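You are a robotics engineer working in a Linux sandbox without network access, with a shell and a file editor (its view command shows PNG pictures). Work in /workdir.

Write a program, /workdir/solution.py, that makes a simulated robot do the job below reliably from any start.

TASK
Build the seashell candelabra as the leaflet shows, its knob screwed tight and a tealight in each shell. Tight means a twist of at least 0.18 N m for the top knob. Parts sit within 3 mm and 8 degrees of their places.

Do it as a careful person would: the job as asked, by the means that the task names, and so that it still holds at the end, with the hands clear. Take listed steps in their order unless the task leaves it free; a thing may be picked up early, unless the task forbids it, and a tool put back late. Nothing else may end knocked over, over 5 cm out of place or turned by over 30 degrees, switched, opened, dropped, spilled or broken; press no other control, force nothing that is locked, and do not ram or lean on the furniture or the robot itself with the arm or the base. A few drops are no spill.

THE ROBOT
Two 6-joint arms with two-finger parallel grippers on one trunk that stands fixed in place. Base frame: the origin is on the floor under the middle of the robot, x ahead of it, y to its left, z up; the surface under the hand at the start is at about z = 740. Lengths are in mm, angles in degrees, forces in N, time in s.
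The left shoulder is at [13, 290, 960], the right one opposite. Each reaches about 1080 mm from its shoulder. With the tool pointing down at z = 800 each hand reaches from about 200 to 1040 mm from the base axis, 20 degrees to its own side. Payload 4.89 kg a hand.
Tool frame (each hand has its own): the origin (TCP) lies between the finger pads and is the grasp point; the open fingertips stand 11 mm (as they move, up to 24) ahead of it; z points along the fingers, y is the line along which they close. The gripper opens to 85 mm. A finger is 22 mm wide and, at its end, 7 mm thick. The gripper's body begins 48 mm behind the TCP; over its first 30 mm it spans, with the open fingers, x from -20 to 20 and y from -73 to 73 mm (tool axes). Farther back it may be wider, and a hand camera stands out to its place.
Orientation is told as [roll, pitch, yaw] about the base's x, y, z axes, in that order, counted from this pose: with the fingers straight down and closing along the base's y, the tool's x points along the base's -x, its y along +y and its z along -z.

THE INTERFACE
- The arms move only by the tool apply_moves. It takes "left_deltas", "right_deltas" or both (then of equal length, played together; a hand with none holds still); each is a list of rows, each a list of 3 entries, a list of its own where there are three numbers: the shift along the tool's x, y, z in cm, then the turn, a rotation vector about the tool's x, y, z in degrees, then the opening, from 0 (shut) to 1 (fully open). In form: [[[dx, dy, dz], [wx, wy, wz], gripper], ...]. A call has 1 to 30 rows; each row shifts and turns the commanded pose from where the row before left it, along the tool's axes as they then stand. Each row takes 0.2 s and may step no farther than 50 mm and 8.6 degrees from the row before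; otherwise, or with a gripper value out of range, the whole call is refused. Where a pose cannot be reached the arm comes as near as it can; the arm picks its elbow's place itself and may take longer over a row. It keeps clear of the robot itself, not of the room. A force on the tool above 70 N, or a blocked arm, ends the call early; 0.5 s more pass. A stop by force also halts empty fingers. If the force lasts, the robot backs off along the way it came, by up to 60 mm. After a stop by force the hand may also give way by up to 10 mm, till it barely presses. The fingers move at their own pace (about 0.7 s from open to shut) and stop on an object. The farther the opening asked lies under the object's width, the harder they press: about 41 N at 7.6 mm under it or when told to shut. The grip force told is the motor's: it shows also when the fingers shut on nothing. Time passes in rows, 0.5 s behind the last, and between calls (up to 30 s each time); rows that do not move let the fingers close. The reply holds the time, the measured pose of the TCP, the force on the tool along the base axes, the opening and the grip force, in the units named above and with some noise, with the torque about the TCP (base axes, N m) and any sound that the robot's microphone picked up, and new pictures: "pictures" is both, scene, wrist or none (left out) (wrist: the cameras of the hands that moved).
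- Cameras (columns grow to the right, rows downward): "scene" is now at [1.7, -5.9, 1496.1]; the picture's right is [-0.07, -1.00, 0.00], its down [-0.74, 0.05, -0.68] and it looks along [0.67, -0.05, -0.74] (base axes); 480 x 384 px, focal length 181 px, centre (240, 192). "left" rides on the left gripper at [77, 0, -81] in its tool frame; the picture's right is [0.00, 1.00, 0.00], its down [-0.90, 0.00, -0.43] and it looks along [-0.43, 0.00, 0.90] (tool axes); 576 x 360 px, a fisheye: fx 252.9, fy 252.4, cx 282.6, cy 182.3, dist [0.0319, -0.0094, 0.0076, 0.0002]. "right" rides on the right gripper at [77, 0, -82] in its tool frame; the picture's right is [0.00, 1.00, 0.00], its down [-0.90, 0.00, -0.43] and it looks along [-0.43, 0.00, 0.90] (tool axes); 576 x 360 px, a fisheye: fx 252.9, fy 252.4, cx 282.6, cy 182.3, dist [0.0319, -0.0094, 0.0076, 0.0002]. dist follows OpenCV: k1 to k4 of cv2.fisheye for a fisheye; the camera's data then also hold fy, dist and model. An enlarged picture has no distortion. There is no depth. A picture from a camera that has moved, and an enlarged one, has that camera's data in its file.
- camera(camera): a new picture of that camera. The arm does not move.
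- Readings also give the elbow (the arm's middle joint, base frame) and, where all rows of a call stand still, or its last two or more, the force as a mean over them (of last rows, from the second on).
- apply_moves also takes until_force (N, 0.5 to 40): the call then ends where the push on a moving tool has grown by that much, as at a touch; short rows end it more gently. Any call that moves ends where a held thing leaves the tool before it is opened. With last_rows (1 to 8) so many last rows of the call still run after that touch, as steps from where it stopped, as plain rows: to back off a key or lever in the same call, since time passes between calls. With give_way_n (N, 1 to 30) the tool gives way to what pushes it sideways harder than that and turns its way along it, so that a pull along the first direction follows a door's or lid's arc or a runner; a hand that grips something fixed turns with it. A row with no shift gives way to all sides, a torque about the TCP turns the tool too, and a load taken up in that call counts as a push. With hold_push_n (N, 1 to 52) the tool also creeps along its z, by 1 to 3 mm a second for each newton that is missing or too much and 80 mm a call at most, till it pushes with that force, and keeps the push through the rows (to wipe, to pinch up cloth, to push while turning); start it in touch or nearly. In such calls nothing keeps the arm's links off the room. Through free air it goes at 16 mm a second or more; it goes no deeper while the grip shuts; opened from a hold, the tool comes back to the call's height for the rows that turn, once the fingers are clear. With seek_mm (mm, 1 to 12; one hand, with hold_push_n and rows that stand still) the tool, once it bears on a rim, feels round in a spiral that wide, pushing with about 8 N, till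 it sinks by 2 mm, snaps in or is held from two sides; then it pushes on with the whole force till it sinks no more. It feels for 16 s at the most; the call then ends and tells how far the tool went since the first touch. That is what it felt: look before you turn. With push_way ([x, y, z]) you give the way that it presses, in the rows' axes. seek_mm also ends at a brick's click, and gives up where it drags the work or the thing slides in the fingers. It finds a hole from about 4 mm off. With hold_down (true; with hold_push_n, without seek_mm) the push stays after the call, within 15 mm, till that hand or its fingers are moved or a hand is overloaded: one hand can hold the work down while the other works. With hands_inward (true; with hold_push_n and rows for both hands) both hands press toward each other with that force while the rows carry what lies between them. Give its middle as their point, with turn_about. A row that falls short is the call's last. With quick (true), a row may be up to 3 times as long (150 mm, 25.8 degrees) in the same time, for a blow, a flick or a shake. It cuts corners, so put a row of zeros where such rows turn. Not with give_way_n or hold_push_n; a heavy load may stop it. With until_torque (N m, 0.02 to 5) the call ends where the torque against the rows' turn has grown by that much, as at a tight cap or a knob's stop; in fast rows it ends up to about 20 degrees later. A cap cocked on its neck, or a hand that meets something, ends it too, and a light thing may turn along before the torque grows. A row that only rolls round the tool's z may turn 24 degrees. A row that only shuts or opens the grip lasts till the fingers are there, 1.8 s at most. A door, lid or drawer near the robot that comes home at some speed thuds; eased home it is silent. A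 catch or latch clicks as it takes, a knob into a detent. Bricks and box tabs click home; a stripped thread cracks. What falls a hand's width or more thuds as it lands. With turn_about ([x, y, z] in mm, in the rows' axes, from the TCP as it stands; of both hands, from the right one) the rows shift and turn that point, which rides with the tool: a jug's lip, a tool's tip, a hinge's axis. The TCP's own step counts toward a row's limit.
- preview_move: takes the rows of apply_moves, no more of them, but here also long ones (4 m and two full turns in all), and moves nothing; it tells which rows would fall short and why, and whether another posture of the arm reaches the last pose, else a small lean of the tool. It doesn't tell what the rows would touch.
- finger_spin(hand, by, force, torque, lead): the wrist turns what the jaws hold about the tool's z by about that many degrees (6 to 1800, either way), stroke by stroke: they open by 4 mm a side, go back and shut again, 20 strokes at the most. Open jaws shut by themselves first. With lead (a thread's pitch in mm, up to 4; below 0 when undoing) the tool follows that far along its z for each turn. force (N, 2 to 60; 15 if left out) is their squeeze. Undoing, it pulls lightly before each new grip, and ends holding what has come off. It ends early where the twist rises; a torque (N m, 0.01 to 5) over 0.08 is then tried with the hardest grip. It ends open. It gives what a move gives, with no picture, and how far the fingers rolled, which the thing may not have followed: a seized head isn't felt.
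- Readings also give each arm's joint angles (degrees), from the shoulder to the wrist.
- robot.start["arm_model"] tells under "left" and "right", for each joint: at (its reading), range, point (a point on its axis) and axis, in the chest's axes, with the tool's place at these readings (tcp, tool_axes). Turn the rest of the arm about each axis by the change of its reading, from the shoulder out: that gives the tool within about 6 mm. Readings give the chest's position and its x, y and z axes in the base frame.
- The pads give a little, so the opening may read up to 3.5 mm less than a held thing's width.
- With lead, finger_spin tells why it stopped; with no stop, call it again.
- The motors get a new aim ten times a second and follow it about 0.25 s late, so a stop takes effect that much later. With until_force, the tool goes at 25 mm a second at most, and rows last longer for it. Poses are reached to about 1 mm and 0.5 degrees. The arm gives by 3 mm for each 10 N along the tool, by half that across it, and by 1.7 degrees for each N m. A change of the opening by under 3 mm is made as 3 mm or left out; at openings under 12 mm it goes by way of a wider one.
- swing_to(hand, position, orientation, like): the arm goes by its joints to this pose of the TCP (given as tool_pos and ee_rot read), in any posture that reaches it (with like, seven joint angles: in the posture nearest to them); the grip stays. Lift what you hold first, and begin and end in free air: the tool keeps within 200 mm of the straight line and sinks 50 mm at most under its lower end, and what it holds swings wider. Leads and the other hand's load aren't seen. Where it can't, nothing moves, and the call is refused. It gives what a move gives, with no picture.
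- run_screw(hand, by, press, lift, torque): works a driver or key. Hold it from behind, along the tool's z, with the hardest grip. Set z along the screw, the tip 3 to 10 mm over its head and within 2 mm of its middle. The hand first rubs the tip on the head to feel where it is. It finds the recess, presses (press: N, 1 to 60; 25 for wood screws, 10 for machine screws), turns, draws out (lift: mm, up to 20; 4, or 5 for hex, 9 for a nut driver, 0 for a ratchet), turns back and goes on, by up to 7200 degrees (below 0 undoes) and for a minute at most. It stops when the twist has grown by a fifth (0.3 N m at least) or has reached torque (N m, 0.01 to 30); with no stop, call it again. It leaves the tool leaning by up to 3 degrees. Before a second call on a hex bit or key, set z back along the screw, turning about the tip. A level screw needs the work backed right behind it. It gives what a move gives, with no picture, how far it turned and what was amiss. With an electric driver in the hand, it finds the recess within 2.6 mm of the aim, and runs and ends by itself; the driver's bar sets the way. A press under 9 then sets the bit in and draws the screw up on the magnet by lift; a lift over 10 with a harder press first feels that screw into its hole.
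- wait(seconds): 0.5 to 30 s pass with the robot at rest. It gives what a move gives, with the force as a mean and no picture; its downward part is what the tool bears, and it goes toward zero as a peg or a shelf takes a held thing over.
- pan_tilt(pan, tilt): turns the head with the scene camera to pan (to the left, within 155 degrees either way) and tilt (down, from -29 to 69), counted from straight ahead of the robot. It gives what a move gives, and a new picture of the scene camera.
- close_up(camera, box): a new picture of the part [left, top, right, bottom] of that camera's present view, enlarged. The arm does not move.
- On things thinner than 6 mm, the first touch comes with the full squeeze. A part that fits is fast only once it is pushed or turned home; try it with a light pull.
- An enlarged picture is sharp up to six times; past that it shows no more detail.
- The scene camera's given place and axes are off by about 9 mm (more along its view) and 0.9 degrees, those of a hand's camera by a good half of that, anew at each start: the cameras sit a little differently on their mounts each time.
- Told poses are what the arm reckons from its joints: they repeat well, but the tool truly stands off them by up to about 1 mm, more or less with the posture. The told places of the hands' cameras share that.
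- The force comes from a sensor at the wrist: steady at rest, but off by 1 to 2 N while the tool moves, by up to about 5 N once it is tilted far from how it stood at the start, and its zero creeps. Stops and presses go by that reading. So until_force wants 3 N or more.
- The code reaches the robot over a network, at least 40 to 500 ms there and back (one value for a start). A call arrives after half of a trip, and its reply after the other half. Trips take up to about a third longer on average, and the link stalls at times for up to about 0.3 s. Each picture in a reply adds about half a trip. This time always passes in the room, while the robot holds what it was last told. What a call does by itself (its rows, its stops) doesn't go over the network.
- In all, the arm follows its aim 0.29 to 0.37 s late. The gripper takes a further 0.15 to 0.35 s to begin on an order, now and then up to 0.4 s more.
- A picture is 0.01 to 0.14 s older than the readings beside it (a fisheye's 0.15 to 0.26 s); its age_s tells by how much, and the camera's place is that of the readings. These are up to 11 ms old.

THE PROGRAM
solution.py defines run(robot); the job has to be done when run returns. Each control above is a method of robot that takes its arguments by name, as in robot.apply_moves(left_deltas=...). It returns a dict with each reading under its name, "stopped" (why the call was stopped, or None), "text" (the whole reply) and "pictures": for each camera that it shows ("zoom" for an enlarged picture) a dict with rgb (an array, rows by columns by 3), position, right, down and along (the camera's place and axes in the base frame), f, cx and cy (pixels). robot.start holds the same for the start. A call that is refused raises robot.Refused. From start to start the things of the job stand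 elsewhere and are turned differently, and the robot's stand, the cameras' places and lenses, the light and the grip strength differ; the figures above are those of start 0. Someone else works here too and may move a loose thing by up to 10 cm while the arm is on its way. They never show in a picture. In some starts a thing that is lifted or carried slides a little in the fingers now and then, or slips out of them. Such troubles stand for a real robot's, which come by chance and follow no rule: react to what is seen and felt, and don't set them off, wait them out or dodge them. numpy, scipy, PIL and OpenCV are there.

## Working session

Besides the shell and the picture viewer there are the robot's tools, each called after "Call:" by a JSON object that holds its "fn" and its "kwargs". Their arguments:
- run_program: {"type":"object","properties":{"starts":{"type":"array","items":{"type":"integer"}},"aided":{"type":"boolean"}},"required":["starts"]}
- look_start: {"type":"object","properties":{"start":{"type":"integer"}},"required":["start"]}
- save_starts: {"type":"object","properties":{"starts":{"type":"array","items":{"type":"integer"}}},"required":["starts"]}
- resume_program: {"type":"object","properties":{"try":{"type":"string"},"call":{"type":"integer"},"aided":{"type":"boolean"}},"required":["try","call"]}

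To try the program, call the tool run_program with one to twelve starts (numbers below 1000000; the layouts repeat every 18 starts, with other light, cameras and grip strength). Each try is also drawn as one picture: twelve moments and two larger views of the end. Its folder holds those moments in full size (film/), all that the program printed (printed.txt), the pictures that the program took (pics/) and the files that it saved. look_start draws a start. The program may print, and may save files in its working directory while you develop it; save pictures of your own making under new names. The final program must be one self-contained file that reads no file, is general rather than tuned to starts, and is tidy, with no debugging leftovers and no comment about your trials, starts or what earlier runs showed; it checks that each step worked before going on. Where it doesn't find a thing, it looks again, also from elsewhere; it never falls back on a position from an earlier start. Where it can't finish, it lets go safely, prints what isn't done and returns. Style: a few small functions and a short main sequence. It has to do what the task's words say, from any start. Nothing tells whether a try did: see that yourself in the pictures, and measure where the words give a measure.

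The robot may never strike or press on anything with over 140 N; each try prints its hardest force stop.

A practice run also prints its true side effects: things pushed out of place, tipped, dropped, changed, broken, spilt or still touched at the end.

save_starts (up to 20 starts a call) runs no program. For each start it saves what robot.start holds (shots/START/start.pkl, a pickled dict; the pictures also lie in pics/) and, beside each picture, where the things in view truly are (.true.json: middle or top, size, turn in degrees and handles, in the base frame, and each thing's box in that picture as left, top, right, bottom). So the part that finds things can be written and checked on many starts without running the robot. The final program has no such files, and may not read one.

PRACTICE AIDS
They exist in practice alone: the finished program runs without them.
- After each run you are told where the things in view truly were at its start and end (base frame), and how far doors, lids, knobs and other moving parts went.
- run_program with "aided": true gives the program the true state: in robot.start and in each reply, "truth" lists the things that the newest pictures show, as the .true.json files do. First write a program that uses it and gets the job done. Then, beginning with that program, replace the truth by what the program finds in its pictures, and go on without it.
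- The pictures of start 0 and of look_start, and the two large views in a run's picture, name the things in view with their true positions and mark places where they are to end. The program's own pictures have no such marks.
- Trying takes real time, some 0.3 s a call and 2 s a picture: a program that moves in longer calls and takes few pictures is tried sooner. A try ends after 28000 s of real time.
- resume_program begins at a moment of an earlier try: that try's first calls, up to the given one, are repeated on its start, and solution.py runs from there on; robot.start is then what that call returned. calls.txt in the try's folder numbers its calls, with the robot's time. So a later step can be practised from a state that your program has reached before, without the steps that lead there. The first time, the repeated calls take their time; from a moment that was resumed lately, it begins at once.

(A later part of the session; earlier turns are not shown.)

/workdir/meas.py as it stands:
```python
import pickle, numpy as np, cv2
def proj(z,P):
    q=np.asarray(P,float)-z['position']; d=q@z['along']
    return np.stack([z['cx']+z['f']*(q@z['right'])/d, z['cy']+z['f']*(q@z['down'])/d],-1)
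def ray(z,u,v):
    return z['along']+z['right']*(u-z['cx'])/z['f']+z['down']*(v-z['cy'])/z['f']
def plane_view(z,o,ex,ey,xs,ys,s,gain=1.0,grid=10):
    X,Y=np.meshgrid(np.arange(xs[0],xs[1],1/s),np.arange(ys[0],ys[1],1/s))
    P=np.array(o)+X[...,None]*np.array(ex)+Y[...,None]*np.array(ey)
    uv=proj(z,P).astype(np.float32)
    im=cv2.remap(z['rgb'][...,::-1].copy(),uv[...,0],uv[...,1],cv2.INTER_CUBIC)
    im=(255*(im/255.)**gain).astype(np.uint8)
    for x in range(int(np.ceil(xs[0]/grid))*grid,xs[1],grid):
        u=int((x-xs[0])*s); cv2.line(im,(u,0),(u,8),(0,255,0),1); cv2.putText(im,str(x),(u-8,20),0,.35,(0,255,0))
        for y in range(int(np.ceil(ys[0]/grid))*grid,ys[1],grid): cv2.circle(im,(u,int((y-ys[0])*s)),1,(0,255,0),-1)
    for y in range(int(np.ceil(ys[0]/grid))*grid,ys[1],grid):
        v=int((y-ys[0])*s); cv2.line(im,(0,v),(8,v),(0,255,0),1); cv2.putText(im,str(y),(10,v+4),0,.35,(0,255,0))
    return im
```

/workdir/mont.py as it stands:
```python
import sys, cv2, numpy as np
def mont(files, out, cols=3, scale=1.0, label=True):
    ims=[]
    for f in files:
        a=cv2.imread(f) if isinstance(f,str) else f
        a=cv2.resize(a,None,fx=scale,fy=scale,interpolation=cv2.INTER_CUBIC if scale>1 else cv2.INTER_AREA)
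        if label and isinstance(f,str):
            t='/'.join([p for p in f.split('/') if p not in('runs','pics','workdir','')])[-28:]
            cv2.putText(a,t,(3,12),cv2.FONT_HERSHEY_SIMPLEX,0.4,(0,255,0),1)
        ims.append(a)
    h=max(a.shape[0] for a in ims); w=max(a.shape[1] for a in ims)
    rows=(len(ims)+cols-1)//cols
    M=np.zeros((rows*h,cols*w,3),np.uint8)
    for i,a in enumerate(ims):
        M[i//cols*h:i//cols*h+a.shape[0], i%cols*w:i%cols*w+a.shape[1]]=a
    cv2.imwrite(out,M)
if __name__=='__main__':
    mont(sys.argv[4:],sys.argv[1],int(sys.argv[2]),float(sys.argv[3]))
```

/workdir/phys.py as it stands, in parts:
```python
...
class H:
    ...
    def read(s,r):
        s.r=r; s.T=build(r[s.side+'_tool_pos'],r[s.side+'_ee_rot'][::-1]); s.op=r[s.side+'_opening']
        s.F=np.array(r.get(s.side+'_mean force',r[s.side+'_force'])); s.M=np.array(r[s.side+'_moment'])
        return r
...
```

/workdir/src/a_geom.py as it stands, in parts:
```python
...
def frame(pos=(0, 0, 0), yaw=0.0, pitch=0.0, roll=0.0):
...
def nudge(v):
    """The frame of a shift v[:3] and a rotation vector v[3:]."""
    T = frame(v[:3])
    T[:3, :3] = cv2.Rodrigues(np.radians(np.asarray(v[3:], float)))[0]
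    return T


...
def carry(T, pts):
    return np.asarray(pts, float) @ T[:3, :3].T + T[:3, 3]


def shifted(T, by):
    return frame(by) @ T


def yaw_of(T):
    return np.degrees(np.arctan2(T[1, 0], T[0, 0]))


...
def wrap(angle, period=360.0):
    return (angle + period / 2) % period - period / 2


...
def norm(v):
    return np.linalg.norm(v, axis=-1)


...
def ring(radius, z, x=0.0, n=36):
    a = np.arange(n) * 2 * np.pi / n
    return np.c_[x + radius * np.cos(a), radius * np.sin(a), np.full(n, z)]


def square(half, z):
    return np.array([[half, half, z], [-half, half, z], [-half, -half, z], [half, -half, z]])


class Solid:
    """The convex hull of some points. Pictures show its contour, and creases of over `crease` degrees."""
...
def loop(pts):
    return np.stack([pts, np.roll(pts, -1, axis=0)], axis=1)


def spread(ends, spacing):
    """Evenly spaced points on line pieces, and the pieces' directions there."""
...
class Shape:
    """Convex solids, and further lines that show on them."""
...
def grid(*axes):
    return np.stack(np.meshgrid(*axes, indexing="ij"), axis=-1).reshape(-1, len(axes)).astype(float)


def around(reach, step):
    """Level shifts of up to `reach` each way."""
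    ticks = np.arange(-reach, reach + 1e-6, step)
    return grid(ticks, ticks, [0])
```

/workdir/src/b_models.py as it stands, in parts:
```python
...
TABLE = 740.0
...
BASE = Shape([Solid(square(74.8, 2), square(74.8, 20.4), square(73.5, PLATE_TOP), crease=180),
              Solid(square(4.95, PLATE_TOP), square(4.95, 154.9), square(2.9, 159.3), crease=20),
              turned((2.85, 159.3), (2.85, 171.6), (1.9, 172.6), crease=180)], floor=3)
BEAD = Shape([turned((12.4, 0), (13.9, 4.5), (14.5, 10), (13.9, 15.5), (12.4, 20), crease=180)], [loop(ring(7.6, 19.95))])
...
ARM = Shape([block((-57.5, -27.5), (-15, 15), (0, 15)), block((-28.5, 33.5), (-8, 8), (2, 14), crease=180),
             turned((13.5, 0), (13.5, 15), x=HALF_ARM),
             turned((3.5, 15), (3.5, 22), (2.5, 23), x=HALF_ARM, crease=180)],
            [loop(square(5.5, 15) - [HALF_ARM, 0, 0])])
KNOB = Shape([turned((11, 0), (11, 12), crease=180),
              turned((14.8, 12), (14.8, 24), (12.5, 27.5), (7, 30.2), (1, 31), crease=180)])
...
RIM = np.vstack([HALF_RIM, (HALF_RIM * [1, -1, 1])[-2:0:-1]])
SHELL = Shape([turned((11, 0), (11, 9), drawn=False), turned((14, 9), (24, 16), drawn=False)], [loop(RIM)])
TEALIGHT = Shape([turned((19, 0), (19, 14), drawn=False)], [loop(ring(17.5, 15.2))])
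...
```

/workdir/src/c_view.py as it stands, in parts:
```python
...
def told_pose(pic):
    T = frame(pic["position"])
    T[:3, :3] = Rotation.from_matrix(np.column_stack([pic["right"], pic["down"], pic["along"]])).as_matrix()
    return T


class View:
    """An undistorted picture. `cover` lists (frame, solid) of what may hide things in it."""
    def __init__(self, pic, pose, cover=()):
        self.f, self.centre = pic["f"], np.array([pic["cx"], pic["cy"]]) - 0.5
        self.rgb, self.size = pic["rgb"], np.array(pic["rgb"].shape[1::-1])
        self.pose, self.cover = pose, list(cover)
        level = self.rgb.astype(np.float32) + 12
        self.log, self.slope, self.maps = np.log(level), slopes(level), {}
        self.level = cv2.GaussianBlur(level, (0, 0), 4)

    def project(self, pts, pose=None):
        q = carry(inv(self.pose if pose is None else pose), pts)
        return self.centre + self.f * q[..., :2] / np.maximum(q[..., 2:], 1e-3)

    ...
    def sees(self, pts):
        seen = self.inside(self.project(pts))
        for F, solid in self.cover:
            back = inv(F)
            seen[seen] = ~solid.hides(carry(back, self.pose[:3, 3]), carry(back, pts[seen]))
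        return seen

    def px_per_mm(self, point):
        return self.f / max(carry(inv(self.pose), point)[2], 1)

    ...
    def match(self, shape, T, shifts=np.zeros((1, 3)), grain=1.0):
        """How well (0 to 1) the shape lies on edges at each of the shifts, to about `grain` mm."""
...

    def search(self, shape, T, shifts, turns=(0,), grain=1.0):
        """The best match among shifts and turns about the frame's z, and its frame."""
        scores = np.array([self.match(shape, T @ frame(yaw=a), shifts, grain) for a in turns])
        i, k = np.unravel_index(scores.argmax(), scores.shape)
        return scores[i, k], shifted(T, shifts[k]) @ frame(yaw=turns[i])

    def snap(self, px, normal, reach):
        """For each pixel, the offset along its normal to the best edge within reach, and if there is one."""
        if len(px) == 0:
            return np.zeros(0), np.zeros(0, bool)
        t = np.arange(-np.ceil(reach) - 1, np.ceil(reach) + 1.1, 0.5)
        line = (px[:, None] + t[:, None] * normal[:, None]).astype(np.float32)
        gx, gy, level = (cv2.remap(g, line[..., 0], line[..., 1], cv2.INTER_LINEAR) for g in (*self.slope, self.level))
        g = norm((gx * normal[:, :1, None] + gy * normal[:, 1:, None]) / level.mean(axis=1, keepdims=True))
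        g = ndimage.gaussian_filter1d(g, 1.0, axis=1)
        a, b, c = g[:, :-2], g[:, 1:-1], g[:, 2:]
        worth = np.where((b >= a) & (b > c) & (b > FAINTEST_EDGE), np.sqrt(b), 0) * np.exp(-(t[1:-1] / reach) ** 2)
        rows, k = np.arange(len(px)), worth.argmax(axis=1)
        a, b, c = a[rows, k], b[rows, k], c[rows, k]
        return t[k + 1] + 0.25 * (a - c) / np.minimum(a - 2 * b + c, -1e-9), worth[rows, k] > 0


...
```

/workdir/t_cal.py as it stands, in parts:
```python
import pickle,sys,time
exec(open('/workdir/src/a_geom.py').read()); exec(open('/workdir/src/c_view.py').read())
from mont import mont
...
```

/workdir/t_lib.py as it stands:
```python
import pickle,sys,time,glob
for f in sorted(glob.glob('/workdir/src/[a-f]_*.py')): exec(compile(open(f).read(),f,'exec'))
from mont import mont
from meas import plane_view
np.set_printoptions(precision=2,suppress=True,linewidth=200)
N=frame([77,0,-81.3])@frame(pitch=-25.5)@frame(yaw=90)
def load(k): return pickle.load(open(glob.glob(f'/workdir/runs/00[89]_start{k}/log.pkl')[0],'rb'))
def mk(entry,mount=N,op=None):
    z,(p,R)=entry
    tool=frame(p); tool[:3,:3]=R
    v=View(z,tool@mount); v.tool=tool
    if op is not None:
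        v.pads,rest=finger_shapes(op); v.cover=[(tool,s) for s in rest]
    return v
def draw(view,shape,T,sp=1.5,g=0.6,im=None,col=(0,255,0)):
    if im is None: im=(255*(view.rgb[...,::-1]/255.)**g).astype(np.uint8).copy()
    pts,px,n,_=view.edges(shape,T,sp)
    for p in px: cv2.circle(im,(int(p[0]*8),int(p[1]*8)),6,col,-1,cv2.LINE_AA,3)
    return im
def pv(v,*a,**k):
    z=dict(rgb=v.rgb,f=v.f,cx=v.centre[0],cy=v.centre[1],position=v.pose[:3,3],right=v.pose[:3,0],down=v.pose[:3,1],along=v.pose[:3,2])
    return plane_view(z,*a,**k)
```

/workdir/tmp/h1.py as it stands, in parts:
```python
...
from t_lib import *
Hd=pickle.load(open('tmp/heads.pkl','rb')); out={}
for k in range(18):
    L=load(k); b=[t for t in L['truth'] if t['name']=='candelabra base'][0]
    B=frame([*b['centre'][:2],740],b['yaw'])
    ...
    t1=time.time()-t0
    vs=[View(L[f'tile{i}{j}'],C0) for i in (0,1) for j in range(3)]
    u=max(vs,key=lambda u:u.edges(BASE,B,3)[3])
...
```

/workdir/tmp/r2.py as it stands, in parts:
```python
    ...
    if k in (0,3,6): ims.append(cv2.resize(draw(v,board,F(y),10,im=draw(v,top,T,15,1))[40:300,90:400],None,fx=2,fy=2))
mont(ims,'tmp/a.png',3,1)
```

```bash
cd /workdir && cat >> src/b_models.py <<'E'

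TABLE_TOP = Shape([], [loop(square(1, 0) * [389, 553, 0])], floor=-1)
BOARD = np.array([[0, -214, 0], [0, 214, 0], [146, 214, 258], [146, -214, 258]], float)
LEAFLET = Shape([Solid(BOARD, BOARD + [1, 0, 0], BOARD * [1, 1, 0], drawn=False)], [loop(BOARD)], floor=-1)


class Kind:
    """A kind of part: how it looks and how it is held.

    tint is its colour against the table's (log red/green, log blue/green) and spots are where that shows.
    The jaws take it `level` above its underside, where it is `width` wide, and are told to shut to `squeeze`.
    holds lists (x of the grip, yaw of the tool) in its own frame; a round part may be turned any way.
    """

    def __init__(self, name, shape, tint, spots, width, level, squeeze=0, holds=None, sure=0.5):
        self.name, self.shape, self.tint, self.spots, self.sure = name, shape, np.array(tint), spots, sure
        self.width, self.level, self.squeeze = width, level, squeeze
        self.round, self.holds = holds is None, holds or [(0, yaw) for yaw in range(0, 360, 15)]
        ends = np.vstack([s.ends for s in shape.solids] + shape.lines)
        self.cloud = np.vstack([spread(ends, 8)[0], spots])


SHELL_HOLDS = [(0, side + turn) for side in (0, 180) for turn in (0, -20, 20, -40, 40)] + [(3, 90), (3, 270)]
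SHELL_SPOTS = np.vstack([ring(9, 13, 3, 8), ring(18, 15, 3, 16)])
BEADS = Kind("bead", BEAD, (-0.63, 0.02), ring(10.5, 20, n=16), 29, 10)
ARMS = Kind("arm", ARM, (0.2, -0.18), grid(np.arange(-30, 35, 8), [-4, 4], [14]), 16, 9.5,
            holds=[(x, yaw) for x in (-7, 8) for yaw in (0, 180)])
KNOBS = Kind("knob", KNOB, (0.2, -0.8), np.vstack([ring(5, 30.5, n=6), ring(11, 28, n=12)]), 29.6, 14)
TEALIGHTS = Kind("tealight", TEALIGHT, (0.04, -0.1), ring(11, 15, n=16), 38, 15, squeeze=35, sure=0.4)
SHELLS = [Kind(f"{colour} shell", SHELL, tint, SHELL_SPOTS, 57, 17, squeeze=48, holds=SHELL_HOLDS, sure=sure)
          for colour, tint, sure in (("purple", (0.21, 0.36), 0.45), ("orange", (0.33, -0.51), 0.45),
                                     ("pink", (0.31, 0.04), 0.45), ("white", (0.04, -0.1), 0.3))]
E
cat > src/f_find.py <<'E'


# ---------------------------------------------------------------- finding things in pictures

def tints(view, pts):
    """The colours at those of the points that the view sees."""
    px = view.project(pts[view.sees(pts)]).round().astype(int)
    colour = view.log[px[:, 1], px[:, 0]]
    return colour[:, ::2] - colour[:, 1:2]


def likeness(kind, tint):
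    """How well (0 to 1) colours suit the kind; glare pales them."""
    pale = 0.35 if norm(kind.tint) > 0.2 else 0
    strength = np.clip(tint @ kind.tint / (kind.tint @ kind.tint), pale, 1.4)[..., None]
    return np.exp(-(norm(tint - strength * kind.tint) / (0.06 + 0.15 * norm(strength * kind.tint))) ** 2)


def table_tint(view, centre):
    pts = around(120, 12) + [*centre[:2], TABLE]
    seen = tints(view, pts)
    return np.median(seen, axis=0) if len(seen) else np.zeros(2)


def colour_match(view, kind, T, ground):
    seen = tints(view, carry(T, kind.spots))
    return likeness(kind, np.median(seen, axis=0) - ground) if len(seen) else 0.0


def spot_parts(view, kind, cells):
    """Candidates (score, kind, frame) for a part lying in one of these 40 mm cells of the table."""
    found = []
    for cell in cells:
        ground = table_tint(view, cell)
        if np.sum(likeness(kind, tints(view, cell + around(24, 4) + 15 * UP) - ground) > 0.5) < 12:
            continue
        long = kind.shape is ARM
        score, T = view.search(kind.shape, frame(cell), around(21, 3 if long else 1.5),
                               range(0, 360, 8) if long else (0,), 3 if long else 1.8)
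        if score > 0.25 and colour_match(view, kind, T, ground) > 0.2:
            turns = (0,) if kind.round else range(-6, 7, 2) if long else range(0, 360, 10)
            score, T = view.search(kind.shape, T, around(4, 1), turns, 1.2)
            found.append((score * colour_match(view, kind, T, ground) ** 0.3, kind, T))
    return found


def overlap(a, b):
    """Whether two parts, each (kind, frame), would lie in one another."""
    p, q = (carry(T, kind.cloud)[:, :2] for kind, T in (a, b))
    return norm(p[:, None] - q).min() < 6
E
cat > tmp/s3.py <<'E'
import sys; sys.path.insert(0,'/workdir')
from t_lib import *
Hd=pickle.load(open('tmp/heads.pkl','rb')); res={}
KINDS=[BEADS,ARMS,KNOBS,TEALIGHTS]+SHELLS
for k in map(int,sys.argv[1:]):
    L=load(k); b=[t for t in L['truth'] if t['name']=='candelabra base'][0]
    B=frame([*b['centre'][:2],740],b['yaw']); C=told_pose(L['scene'])@nudge(Hd[k]); t0=time.time()
    v=View(L['scene'],C); vs=[View(L[f'tile{i}{j}'],C) for i in (0,1) for j in range(3)]
    _,T=v.search(TABLE_TOP,frame([720,0,740]),around(200,6),grain=6)
    _,F=v.search(LEAFLET,shifted(T,[190,0,0]),around(150,5),range(-12,13,3),5)
    for u in vs: u.cover=[(F,LEAFLET.solids[0])]+[(B,s) for s in BASE.solids]
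    cells=carry(T,grid(np.arange(-360,361,40),np.arange(-520,521,40),[0]))
    margin=np.array([np.minimum(u.project(cells),u.size-u.project(cells)).min(axis=1) for u in vs])
    found=[]
    for i,u in enumerate(vs):
        mine=cells[(margin.argmax(0)==i)&(margin[i]>0)]
        for kind in KINDS: found+=spot_parts(u,kind,mine)
    found.sort(key=lambda r:-r[0]); keep=[]
    for s,kind,P in found:
        if not any(overlap((kind,P),o[1:]) for o in keep): keep.append((s,kind,P))
    print('start',k,round(time.time()-t0,1),'s',len(found))
    line=[]
    for s,kind,P in keep[:22]:
        t=min(L['truth'],key=lambda t:norm(np.array(t['centre'][:2])-P[:2,3])); d=norm(np.array(t['centre'][:2])-P[:2,3])
        ok=d<10 and kind.name.split()[-1] in t['name']
        line.append(f"{kind.name.replace(' shell','')}:{s:.2f}"+(('' if kind.round or abs(wrap(yaw_of(P)-t['yaw']))<15 else '~') if ok else f"!({P[0,3]:.0f},{P[1,3]:.0f}{','+t['name'][:5] if d<30 else ''})"))
    print('  ',' '.join(line))
    pickle.dump((T,F,B,[(s,kind.name,P) for s,kind,P in keep]),open(f'tmp/survey{k}.pkl','wb'))
E
(python3 tmp/s3.py 0 1 2 > tmp/o1.txt &  python3 tmp/s3.py 3 6 9 > tmp/o2.txt; wait); cat tmp/o1.txt tmp/o2.txt
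```

```text
start 0 19.5 s 256
   bead:0.92 bead:0.91 bead:0.89 bead:0.89 tealight:0.82 orange:0.80 purple:0.75~ arm:0.74 knob:0.73!(788,98) arm:0.73 arm:0.73 arm:0.73 tealight:0.71 tealight:0.69!(584,-52) tealight:0.69 pink:0.68 tealight:0.64!(585,66) tealight:0.64 white:0.60!(972,-121) tealight:0.55!(962,-19) white:0.54!(968,64) white:0.54!(762,-132,shell)
start 1 18.7 s 249
   bead:0.91 bead:0.89 bead:0.89 bead:0.88 knob:0.85!(632,129) tealight:0.84!(741,-510) tealight:0.83 tealight:0.81 tealight:0.81 orange:0.81~ purple:0.80~ arm:0.76 pink:0.76~ arm:0.72 arm:0.71 arm:0.71 tealight:0.62!(604,30) white:0.57!(764,-63) white:0.55!(832,83) white:0.54~ white:0.53!(831,164) tealight:0.52!(610,-88)
start 2 15.8 s 252
   bead:0.92 bead:0.92 bead:0.88 orange:0.86 bead:0.85 tealight:0.85!(669,-499) tealight:0.82 tealight:0.82 tealight:0.81 knob:0.81!(586,270) purple:0.78 arm:0.77 arm:0.77 pink:0.73 arm:0.71 arm:0.70 tealight:0.62!(489,-21) white:0.61!(484,-130) tealight:0.59!(863,30) white:0.57!(872,-50) white:0.56!(733,-184,shell) white:0.56!(870,-152)
start 3 19.2 s 246
   bead:0.91 bead:0.91 bead:0.90 bead:0.90 tealight:0.84!(775,-429) tealight:0.81 orange:0.81~ tealight:0.81 purple:0.80~ tealight:0.78 arm:0.75 pink:0.73 arm:0.70 arm:0.70 knob:0.67!(908,162) white:0.62!(1016,-69) white:0.60!(842,-410,shell) tealight:0.59!(808,88) white:0.57!(782,-20) arm:0.55~ tealight:0.52!(1008,38) tealight:0.50!(953,36)
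start 6 16.7 s 231
   bead:0.92 bead:0.91 bead:0.89 bead:0.89 tealight:0.85 tealight:0.83 orange:0.82 tealight:0.81!(1046,-336) tealight:0.81 purple:0.78 arm:0.73 pink:0.73~ arm:0.73 arm:0.70 arm:0.69 knob:0.67!(948,252) tealight:0.67!(560,-76) tealight:0.60!(572,42) white:0.59!(818,-215,shell) white:0.59!(944,-82) white:0.55!(967,98) tealight:0.49!(950,24)
start 9 17.7 s 253
   bead:0.92 bead:0.91 bead:0.90 bead:0.89 orange:0.82 purple:0.78~ arm:0.73 tealight:0.73!(692,-260) arm:0.73 arm:0.73 arm:0.72 pink:0.71 tealight:0.66 knob:0.65!(770,-8) tealight:0.62 tealight:0.62!(589,47) pink:0.62!(586,-60) tealight:0.54 white:0.53!(870,-53) tealight:0.51!(859,126) white:0.50~ white:0.50!(865,49)
```

```bash
cd /workdir && cat > tmp/s4.py <<'E'
import sys; sys.path.insert(0,'/workdir')
from t_lib import *
Hd=pickle.load(open('tmp/heads.pkl','rb')); ims=[]
for k in range(18):
    L=load(k); C=told_pose(L['scene'])@nudge(Hd[k]); vs=[View(L[f'tile{i}{j}'],C) for i in (0,1) for j in range(3)]
    best=None
    for t in L['truth']:
        if 'shell' not in t['name']: continue
        P=frame([*t['centre'][:2],740],t['yaw'])@frame([-2.8,0,0])
        u=max(vs,key=lambda u:np.minimum(u.project(P[:3,3]),u.size-u.project(P[:3,3])).min())
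        c=colour_match(u,SHELLS[3],P,table_tint(u,P[:3,3]))
        if best is None or c>best[0]: best=(c,u,P)
    c,u,P=best; p=u.project(P[:3,3]+10*UP); r=55*u.px_per_mm(P[:3,3])
    M=np.array([[130/r,0,130-p[0]*130/r],[0,130/r,130-p[1]*130/r]])
    im=cv2.warpAffine(u.rgb[...,::-1].copy(),M,(260,260),flags=cv2.INTER_CUBIC)
    cv2.putText(im,f'{k} {u.search(SHELL,P,around(3,1),grain=1.2)[0]:.2f} {u.px_per_mm(P[:3,3]):.1f}',(3,15),0,.5,(0,0,255)); ims.append(im)
mont(ims,'tmp/a.png',6,1)
E
python3 tmp/s4.py
```

```text
(no output)
```

View /workdir/tmp/a.png

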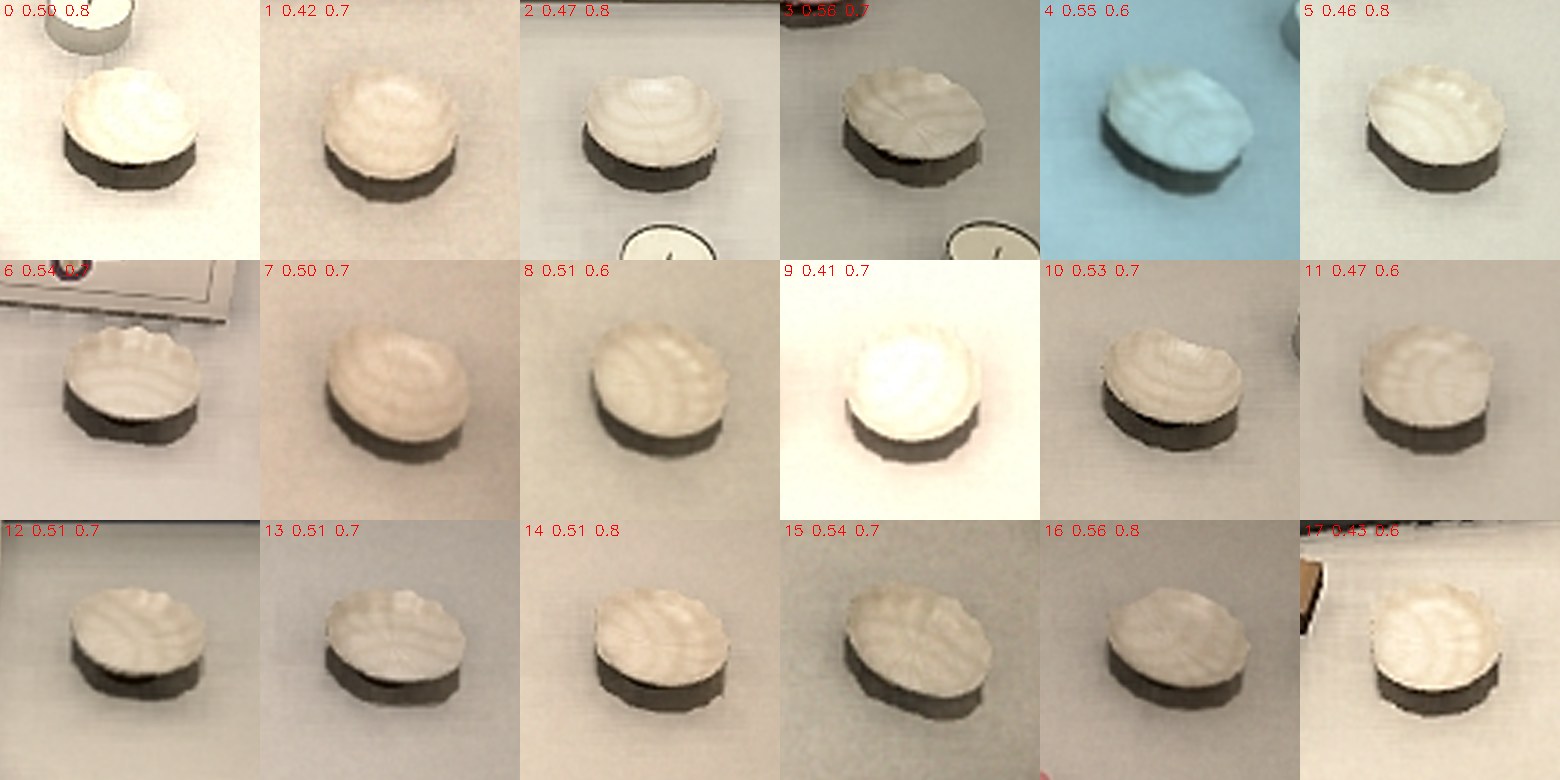

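```bash
cd /workdir && python3 - <<'E'
import re
s=open('src/c_view.py').read()
old=s[s.index('    def search('):s.index('    def snap(')]
new='''    def search(self, shape, T, shifts, turns=(0,), grain=1.0, weigh=lambda T, shifts: 1):
        """The best match among shifts and turns about the frame's z, and its frame."""
        frames = [T @ frame(yaw=a) for a in turns]
        scores = np.array([self.match(shape, F, shifts, grain) * weigh(F, shifts) for F in frames])
        i, k = np.unravel_index(scores.argmax(), scores.shape)
        return scores[i, k], shifted(frames[i], shifts[k])

    def colours(self, pts, shifts=np.zeros((1, 3))):
        """Brightness (log green) and tint (log red/green, blue/green) of the points in sight, at each shift."""
        px = np.clip(self.project(pts[self.sees(pts)] + shifts[:, None]).round().astype(int), 0, self.size - 1)
        colour = self.smooth[px[..., 1], px[..., 0]]
        return colour[..., 1], colour[..., ::2] - colour[..., 1:2]

'''
s=s.replace(old,new).replace("self.level = cv2.GaussianBlur(level, (0, 0), 4)","self.level, self.smooth = cv2.GaussianBlur(level, (0, 0), 4), cv2.blur(self.log, (3, 3))")
open('src/c_view.py','w').write(s)
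s=open('src/b_models.py').read()
s=s.replace("SHELL_SPOTS = np.vstack([ring(9, 13, 3, 8), ring(18, 15, 3, 16)])","SHELL_SPOTS = np.vstack([ring(12, 14, n=8), RIM * [0.82, 0.82, 0.92]])")
open('src/b_models.py','w').write(s)
E
cat > src/f_find.py <<'E'


# ---------------------------------------------------------------- finding things in pictures

def table_tint(view, near):
    tint = view.colours(around(120, 12) + [*near[:2], TABLE])[1][0]
    return np.median(tint, axis=0) if len(tint) else np.zeros(2)


def likeness(kind, tint):
    """How well (0 to 1) tints suit the kind; glare pales them."""
    pale = 0.35 if norm(kind.tint) > 0.2 else 0
    shade = np.clip(tint @ kind.tint / (kind.tint @ kind.tint), pale, 1.4)[..., None] * kind.tint
    return np.exp(-(norm(tint - shade) / (0.08 + 0.2 * norm(shade))) ** 2)


def search_part(view, kind, T, shifts, turns, grain, ground):
    """The best place of a part near T, by its edges, its colour and the lack of shadow on it."""
    def suits(T, shifts):
        light, tint = view.colours(carry(T, kind.spots), shifts)
        if light.size == 0:
            return 0
        lit = np.mean(light > np.median(light, axis=1, keepdims=True) - 0.5, axis=1)
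        return np.sqrt(likeness(kind, tint - ground).mean(axis=1)) * (lit ** 2 if kind.shape is SHELL else 1)

    return view.search(kind.shape, T, shifts, turns, grain, suits)


def spot_parts(view, kind, cells):
    """Candidates (score, kind, frame) for a part lying in one of these 40 mm cells of the table."""
    found, long = [], kind.shape is ARM
    for cell in cells:
        ground = table_tint(view, cell)
        if np.sum(likeness(kind, view.colours(cell + around(24, 4) + 15 * UP)[1] - ground) > 0.6) < 12:
            continue
        grain = 3 if long else 1.8
        score, T = search_part(view, kind, frame(cell), around(21, grain), range(0, 360, 8 if long else 360), grain, ground)
        if score > 0.25:
            turns = (0,) if kind.round else range(-6, 7, 2) if long else range(0, 360, 10)
            found.append((*search_part(view, kind, T, around(4, 1), turns, 1.2, ground), kind))
    return found


def overlap(a, b):
    """Whether two clouds of points come close to one another, seen from above."""
    return norm(a[:, None, :2] - b[:, :2]).min() < 6
E
cat > tmp/s3.py <<'E'
import sys; sys.path.insert(0,'/workdir')
from t_lib import *
Hd=pickle.load(open('tmp/heads.pkl','rb')); res={}
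KINDS=[BEADS,ARMS,KNOBS,TEALIGHTS]+SHELLS
for k in map(int,sys.argv[1:]):
    L=load(k); b=[t for t in L['truth'] if t['name']=='candelabra base'][0]
    B=frame([*b['centre'][:2],740],b['yaw']); C=told_pose(L['scene'])@nudge(Hd[k]); t0=time.time()
    v=View(L['scene'],C); vs=[View(L[f'tile{i}{j}'],C) for i in (0,1) for j in range(3)]
    _,T=v.search(TABLE_TOP,frame([720,0,740]),around(200,6),grain=6)
    _,F=v.search(LEAFLET,shifted(T,[190,0,0]),around(150,5),range(-12,13,3),5)
    for u in vs: u.cover=[(F,LEAFLET.solids[0])]+[(B,s) for s in BASE.solids]
    cells=carry(T,grid(np.arange(-360,361,40),np.arange(-520,521,40),[0]))
    margin=np.array([np.minimum(u.project(cells),u.size-u.project(cells)).min(axis=1) for u in vs])
    found=[]
    for i,u in enumerate(vs):
        mine=cells[(margin.argmax(0)==i)&(margin[i]>0)]
        for kind in KINDS: found+=spot_parts(u,kind,mine)
    found.sort(key=lambda r:-r[0]); keep=[]
    taken=[carry(B,around(72,6)),carry(F,grid(np.arange(2,146,6),np.arange(-210,211,6),[0]))]
    for s,P,kind in found:
        c=carry(P,kind.cloud)
        if not any(overlap(c,o) for o in taken): keep.append((s,kind,P)); taken.append(c)
    print('start',k,round(time.time()-t0,1),'s',len(found))
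    line=[]
    for s,kind,P in keep[:20]:
        t=min(L['truth'],key=lambda t:norm(np.array(t['centre'][:2])-P[:2,3])); d=norm(np.array(t['centre'][:2])-P[:2,3])
        ok=d<8 and kind.name.split()[-1] in t['name']
        line.append(f"{kind.name[:3]}:{s:.2f}"+(('' if kind.round or abs(wrap(yaw_of(P)-t['yaw']))<15 else '~') if ok else f"!({P[0,3]:.0f},{P[1,3]:.0f}{','+t['name'][:5] if d<30 else ''})"))
    print('  ',' '.join(line))
    pickle.dump((T,F,B,[(s,kind.name,P) for s,kind,P in keep]),open(f'tmp/survey{k}.pkl','wb'))
E
(python3 tmp/s3.py 0 1 2 3 4 5 6 7 8 > tmp/o1.txt &  python3 tmp/s3.py 9 10 11 12 13 14 15 16 17 > tmp/o2.txt; wait); cat tmp/o1.txt tmp/o2.txt
```

```text
start 0 37.4 s 293
   bea:0.93 bea:0.91 bea:0.89 bea:0.88 tea:0.83 ora:0.81 pur:0.75~ arm:0.74 arm:0.73 arm:0.72 arm:0.71 kno:0.70!(788,98) tea:0.70 tea:0.70 pin:0.68 tea:0.64 tea:0.50!(1095,-584) whi:0.48!(760,-131,shell) tea:0.43!(937,84) tea:0.42!(940,-45)
start 1 35.7 s 236
   bea:0.91 bea:0.90 bea:0.88 bea:0.88 tea:0.85!(741,-509) kno:0.83!(632,129) tea:0.82 tea:0.82 pur:0.81~ tea:0.80 ora:0.78~ arm:0.76 pin:0.76~ arm:0.71 arm:0.70 arm:0.69 tea:0.44!(994,-534) whi:0.42 whi:0.40!(272,509) tea:0.40!(994,-255)
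start 2 35.9 s 282
   bea:0.91 bea:0.91 bea:0.88 bea:0.85 ora:0.85 tea:0.85!(669,-499) tea:0.82 tea:0.82 tea:0.82 kno:0.80!(586,270) pur:0.79 arm:0.77 arm:0.76 pin:0.72 arm:0.72 arm:0.70 whi:0.53!(731,-184,shell) tea:0.46!(997,-633) tea:0.39!(1027,411) tea:0.39!(998,113)
start 3 38.8 s 295
   bea:0.92 bea:0.91 bea:0.90 bea:0.90 tea:0.85!(776,-429) tea:0.81 tea:0.80 ora:0.80~ pur:0.80~ tea:0.79 arm:0.77 arm:0.74 pin:0.72 arm:0.70 arm:0.70 kno:0.67!(915,163) whi:0.56!(841,-409,shell) tea:0.48!(1144,-536) tea:0.42!(984,86) tea:0.41!(1146,-306)
start 4 32.2 s 259
   bea:0.92 bea:0.88 bea:0.86 tea:0.83 bea:0.83 tea:0.82 tea:0.81!(655,-600) ora:0.80 tea:0.79 pur:0.75 pin:0.73~ arm:0.72 kno:0.71!(705,191) arm:0.70 arm:0.70 arm:0.69 whi:0.54 tea:0.48!(950,-635) arm:0.39!(958,376) tea:0.37!(949,-382)
start 5 37.5 s 267
   bea:0.92 bea:0.91 bea:0.90 bea:0.90 tea:0.86 tea:0.83 tea:0.82 tea:0.82!(901,-500) ora:0.78 pur:0.78~ pin:0.76~ arm:0.72 arm:0.71 arm:0.70 arm:0.70 kno:0.69!(815,-257) whi:0.58!(688,-252,shell) tea:0.51!(1145,-584) tea:0.47!(995,-59) whi:0.42!(940,5)
start 6 31.1 s 260
   bea:0.91 bea:0.91 bea:0.90 bea:0.89 tea:0.85 tea:0.83 tea:0.82!(1046,-336) tea:0.82 ora:0.81 pur:0.78 pin:0.73~ arm:0.73 arm:0.73 kno:0.70!(951,253) arm:0.69 arm:0.68 whi:0.58~ tea:0.45!(1095,-583) tea:0.42!(914,-59) tea:0.41!(1126,460)
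start 7 39.9 s 254
   bea:0.91 bea:0.91 bea:0.90 bea:0.88 kno:0.86!(593,5) tea:0.82!(778,-286) tea:0.82 pur:0.81 ora:0.80 tea:0.80 tea:0.78 pin:0.74 arm:0.74 arm:0.73 arm:0.73 arm:0.72 whi:0.51 tea:0.48!(948,-534) tea:0.41!(783,-15) arm:0.38!(957,476)
start 8 35.7 s 279
   bea:0.91 bea:0.91 bea:0.90 bea:0.89 tea:0.84 kno:0.84!(620,125) tea:0.83 tea:0.83!(691,-488) tea:0.81 ora:0.81 pur:0.80 pin:0.75~ arm:0.72 arm:0.71 arm:0.71 arm:0.66 whi:0.50~ tea:0.47!(947,-534) arm:0.40!(958,477) tea:0.38!(790,-3)
start 9 37.6 s 246
   bea:0.91 bea:0.91 bea:0.90 bea:0.89 ora:0.83 pur:0.77~ arm:0.73 arm:0.73 tea:0.72!(692,-261) arm:0.72 pin:0.72 kno:0.72!(770,-10) arm:0.72 tea:0.66 tea:0.62 tea:0.56 tea:0.47!(1002,-539) tea:0.42!(833,-39) whi:0.40~ arm:0.40!(1005,476)
start 10 37.8 s 264
   bea:0.92 bea:0.90 bea:0.90 bea:0.90 tea:0.84 tea:0.82 ora:0.81 tea:0.81 tea:0.78 pin:0.77 arm:0.76 pur:0.76 arm:0.71 arm:0.71 arm:0.68 kno:0.68!(846,-184) whi:0.57!(761,-342,shell) tea:0.50!(924,-72) tea:0.47!(1094,-584) tea:0.43!(928,36)
start 11 33.5 s 278
   bea:0.92 bea:0.91 bea:0.91 bea:0.91 tea:0.85 tea:0.84!(860,-292) tea:0.83 tea:0.81 ora:0.80 pur:0.79~ pin:0.75 arm:0.74 arm:0.73 arm:0.73 arm:0.71 kno:0.68!(852,442) whi:0.52!(662,-96,shell) tea:0.48!(932,87) tea:0.44!(1097,-535) arm:0.39!(1106,474)
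start 12 38.1 s 275
   bea:0.92 bea:0.91 bea:0.90 bea:0.90 kno:0.84!(664,89) ora:0.84~ tea:0.83 tea:0.82!(944,-391) tea:0.82 tea:0.82 pur:0.77 pin:0.72 arm:0.70 arm:0.70 arm:0.69 arm:0.69 whi:0.54!(962,-276,shell) tea:0.49!(1048,-536) tea:0.42!(890,142) tea:0.41!(887,1)
start 13 31.3 s 265
   bea:0.91 bea:0.91 bea:0.90 bea:0.90 tea:0.84!(703,-392) ora:0.82 tea:0.82 tea:0.80 tea:0.80 kno:0.75!(793,232) pur:0.74~ arm:0.74 arm:0.73 arm:0.73 arm:0.70 pin:0.66 whi:0.56!(800,-339,shell) tea:0.48!(1095,-535) tea:0.42!(934,119) arm:0.40!(1106,477)
start 14 35.6 s 260
   bea:0.91 bea:0.91 bea:0.91 bea:0.89 tea:0.83 tea:0.82!(912,-433) ora:0.82 tea:0.81 pur:0.81 tea:0.76 kno:0.74!(700,138) arm:0.71 arm:0.71 arm:0.71 pin:0.67 arm:0.67 whi:0.54!(717,-332,shell) tea:0.49!(900,24) tea:0.46!(1094,-535) tea:0.43!(892,-23)
start 15 32.5 s 267
   bea:0.91 bea:0.91 bea:0.91 bea:0.87 tea:0.85!(842,-353) tea:0.83 ora:0.83 tea:0.82 tea:0.82 pur:0.79 pin:0.78~ arm:0.73 arm:0.72 arm:0.71 arm:0.71 kno:0.70!(727,-195) whi:0.54~ tea:0.47!(1046,-536) tea:0.43!(893,-76) whi:0.42!(316,507)
start 16 38.9 s 263
   bea:0.91 bea:0.91 bea:0.91 bea:0.91 kno:0.86!(535,310) tea:0.85 tea:0.82 tea:0.82 ora:0.81 tea:0.79 pur:0.78 arm:0.73 arm:0.70 arm:0.69 pin:0.69 arm:0.69 whi:0.56 tea:0.48!(948,-536) tea:0.39!(760,-3) arm:0.37!(957,475)
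start 17 29.3 s 242
   bea:0.91 bea:0.91 bea:0.91 bea:0.90 tea:0.82 tea:0.82 ora:0.81 tea:0.79!(759,-204) tea:0.77 pur:0.77 arm:0.73 arm:0.72 arm:0.71 kno:0.69!(801,233) pin:0.67 arm:0.48~ whi:0.44~ tea:0.44!(1046,-535) tea:0.43!(838,-10) arm:0.40!(1054,475)
```

```bash
cd /workdir && python3 - <<'E'
s=open('src/f_find.py').read()
s=s.replace("np.median(light, axis=1, keepdims=True) - 0.5","np.percentile(light, 70, axis=1, keepdims=True) - 0.5")
old=s[s.index('    found, long = '):s.index('        grain = 3')]
new='''    found, long = [], kind.shape is ARM
    for cell, ground in cells:
        light, tint = view.colours(cell + around(28, 4) + 15 * UP)
        if np.sum(likeness(kind, tint - ground) > 0.6) < 12 or np.ptp(light) < 0.2:
            continue
'''
s=s.replace(old,new)
open('src/f_find.py','w').write(s)
s=open('tmp/s3.py').read()
s=s.replace("mine=cells[(margin.argmax(0)==i)&(margin[i]>0)]","mine=[(c,table_tint(u,c)) for c in cells[(margin.argmax(0)==i)&(margin[i]>0)]]")
s=s.replace("taken=[carry(B,around(72,6)),","taken=[carry(T,spread(TABLE_TOP.lines[0],6)[0]),carry(B,around(72,6)),").replace("np.arange(2,146,6)","np.arange(-4,146,6)")
s=s.replace("for s,kind,P in keep[:20]:","for s,kind,P in keep[12:21]:")
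open('tmp/s3.py','w').write(s)
E
export OMP_NUM_THREADS=1 OPENBLAS_NUM_THREADS=1; (python3 tmp/s3.py 0 1 2 3 4 5 6 7 8 > tmp/o1.txt &  python3 tmp/s3.py 9 10 11 12 13 14 15 16 17 > tmp/o2.txt; wait); cat tmp/o1.txt tmp/o2.txt
```

```text
start 0 34.9 s 278
   tea:0.70 tea:0.70 pin:0.68 tea:0.64 tea:0.50!(1095,-584) whi:0.47~ tea:0.39!(1095,139) tea:0.38!(1097,-364) arm:0.38!(1102,428)
start 1 32.4 s 233
   pin:0.76~ arm:0.71 arm:0.70 arm:0.69 tea:0.44!(994,-534) whi:0.43 tea:0.40!(994,-255) arm:0.37!(1007,473) tea:0.37!(995,262)
start 2 32.3 s 271
   arm:0.76 pin:0.72 arm:0.72 arm:0.70 whi:0.46 tea:0.46!(997,-633) arm:0.39!(1007,378) tea:0.39!(998,113) tea:0.34!(999,-404)
start 3 33.0 s 279
   pin:0.72 arm:0.70 arm:0.70 kno:0.67!(915,163) whi:0.55 tea:0.48!(1144,-536) tea:0.41!(1146,-306) arm:0.40!(1155,475) tea:0.37!(976,127)
start 4 35.3 s 254
   kno:0.71!(705,191) arm:0.70 arm:0.70 arm:0.69 whi:0.54 tea:0.48!(950,-635) whi:0.37!(934,409) tea:0.37!(949,-382) tea:0.35!(948,147)
start 5 28.0 s 248
   arm:0.71 arm:0.70 arm:0.70 kno:0.69!(815,-257) tea:0.51!(1145,-584) whi:0.47~ whi:0.42!(940,5) arm:0.39!(1155,426) tea:0.37!(1145,197)
start 6 25.0 s 256
   arm:0.73 kno:0.70!(951,253) arm:0.69 arm:0.68 whi:0.58~ tea:0.45!(1095,-583) tea:0.40!(1098,175) whi:0.38!(1083,460) tea:0.33!(1098,306)
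start 7 30.4 s 246
   arm:0.74 arm:0.73 arm:0.73 arm:0.72 whi:0.51 tea:0.48!(948,-534) arm:0.38!(957,476) tea:0.36!(948,-427) whi:0.35!(932,248)
start 8 35.4 s 269
   arm:0.72 arm:0.71 arm:0.71 arm:0.66 whi:0.50~ tea:0.47!(947,-534) arm:0.40!(958,477) tea:0.37!(759,-40) tea:0.34!(948,248)
start 9 36.6 s 239
   arm:0.72 tea:0.66 tea:0.62 tea:0.56 tea:0.42!(833,-39) whi:0.40~ arm:0.40!(1005,476) tea:0.38!(1001,217) whi:0.36!(989,-528)
start 10 31.7 s 251
   arm:0.71 arm:0.71 arm:0.68 kno:0.68!(846,-184) whi:0.53 tea:0.50!(924,-72) tea:0.47!(1094,-584) tea:0.43!(928,36) tea:0.41!(1095,-330)
start 11 34.8 s 268
   arm:0.73 arm:0.73 arm:0.71 kno:0.68!(852,442) whi:0.50~ tea:0.48!(932,87) tea:0.44!(1097,-535) tea:0.37!(932,174) tea:0.35!(957,272)
start 12 32.7 s 266
   arm:0.70 arm:0.70 arm:0.69 arm:0.69 whi:0.51~ tea:0.49!(1048,-536) tea:0.41!(887,1) arm:0.39!(1057,477) tea:0.38!(1049,-247)
start 13 31.6 s 257
   arm:0.73 arm:0.73 arm:0.70 pin:0.66 whi:0.55~ tea:0.48!(1095,-535) arm:0.40!(1106,477) tea:0.39!(926,80) tea:0.39!(1099,238)
start 14 25.2 s 245
   arm:0.71 arm:0.71 pin:0.67 arm:0.67 whi:0.49~ tea:0.46!(1094,-535) tea:0.43!(892,-23) arm:0.39!(1105,475) tea:0.36!(898,115)
start 15 27.1 s 266
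   arm:0.72 arm:0.71 arm:0.71 kno:0.70!(727,-195) whi:0.54~ tea:0.47!(1046,-536) tea:0.40!(1048,171) arm:0.38!(1054,477) tea:0.34!(1048,251)
start 16 30.1 s 255
   arm:0.70 arm:0.69 pin:0.69 arm:0.69 whi:0.56 tea:0.48!(948,-536) arm:0.37!(957,475) tea:0.36!(946,260) tea:0.33!(948,-469)
start 17 29.0 s 229
   arm:0.71 kno:0.69!(801,233) pin:0.67 arm:0.48~ whi:0.44~ tea:0.44!(1046,-535) tea:0.43!(838,-10) arm:0.40!(1054,475) tea:0.38!(1045,219)
```

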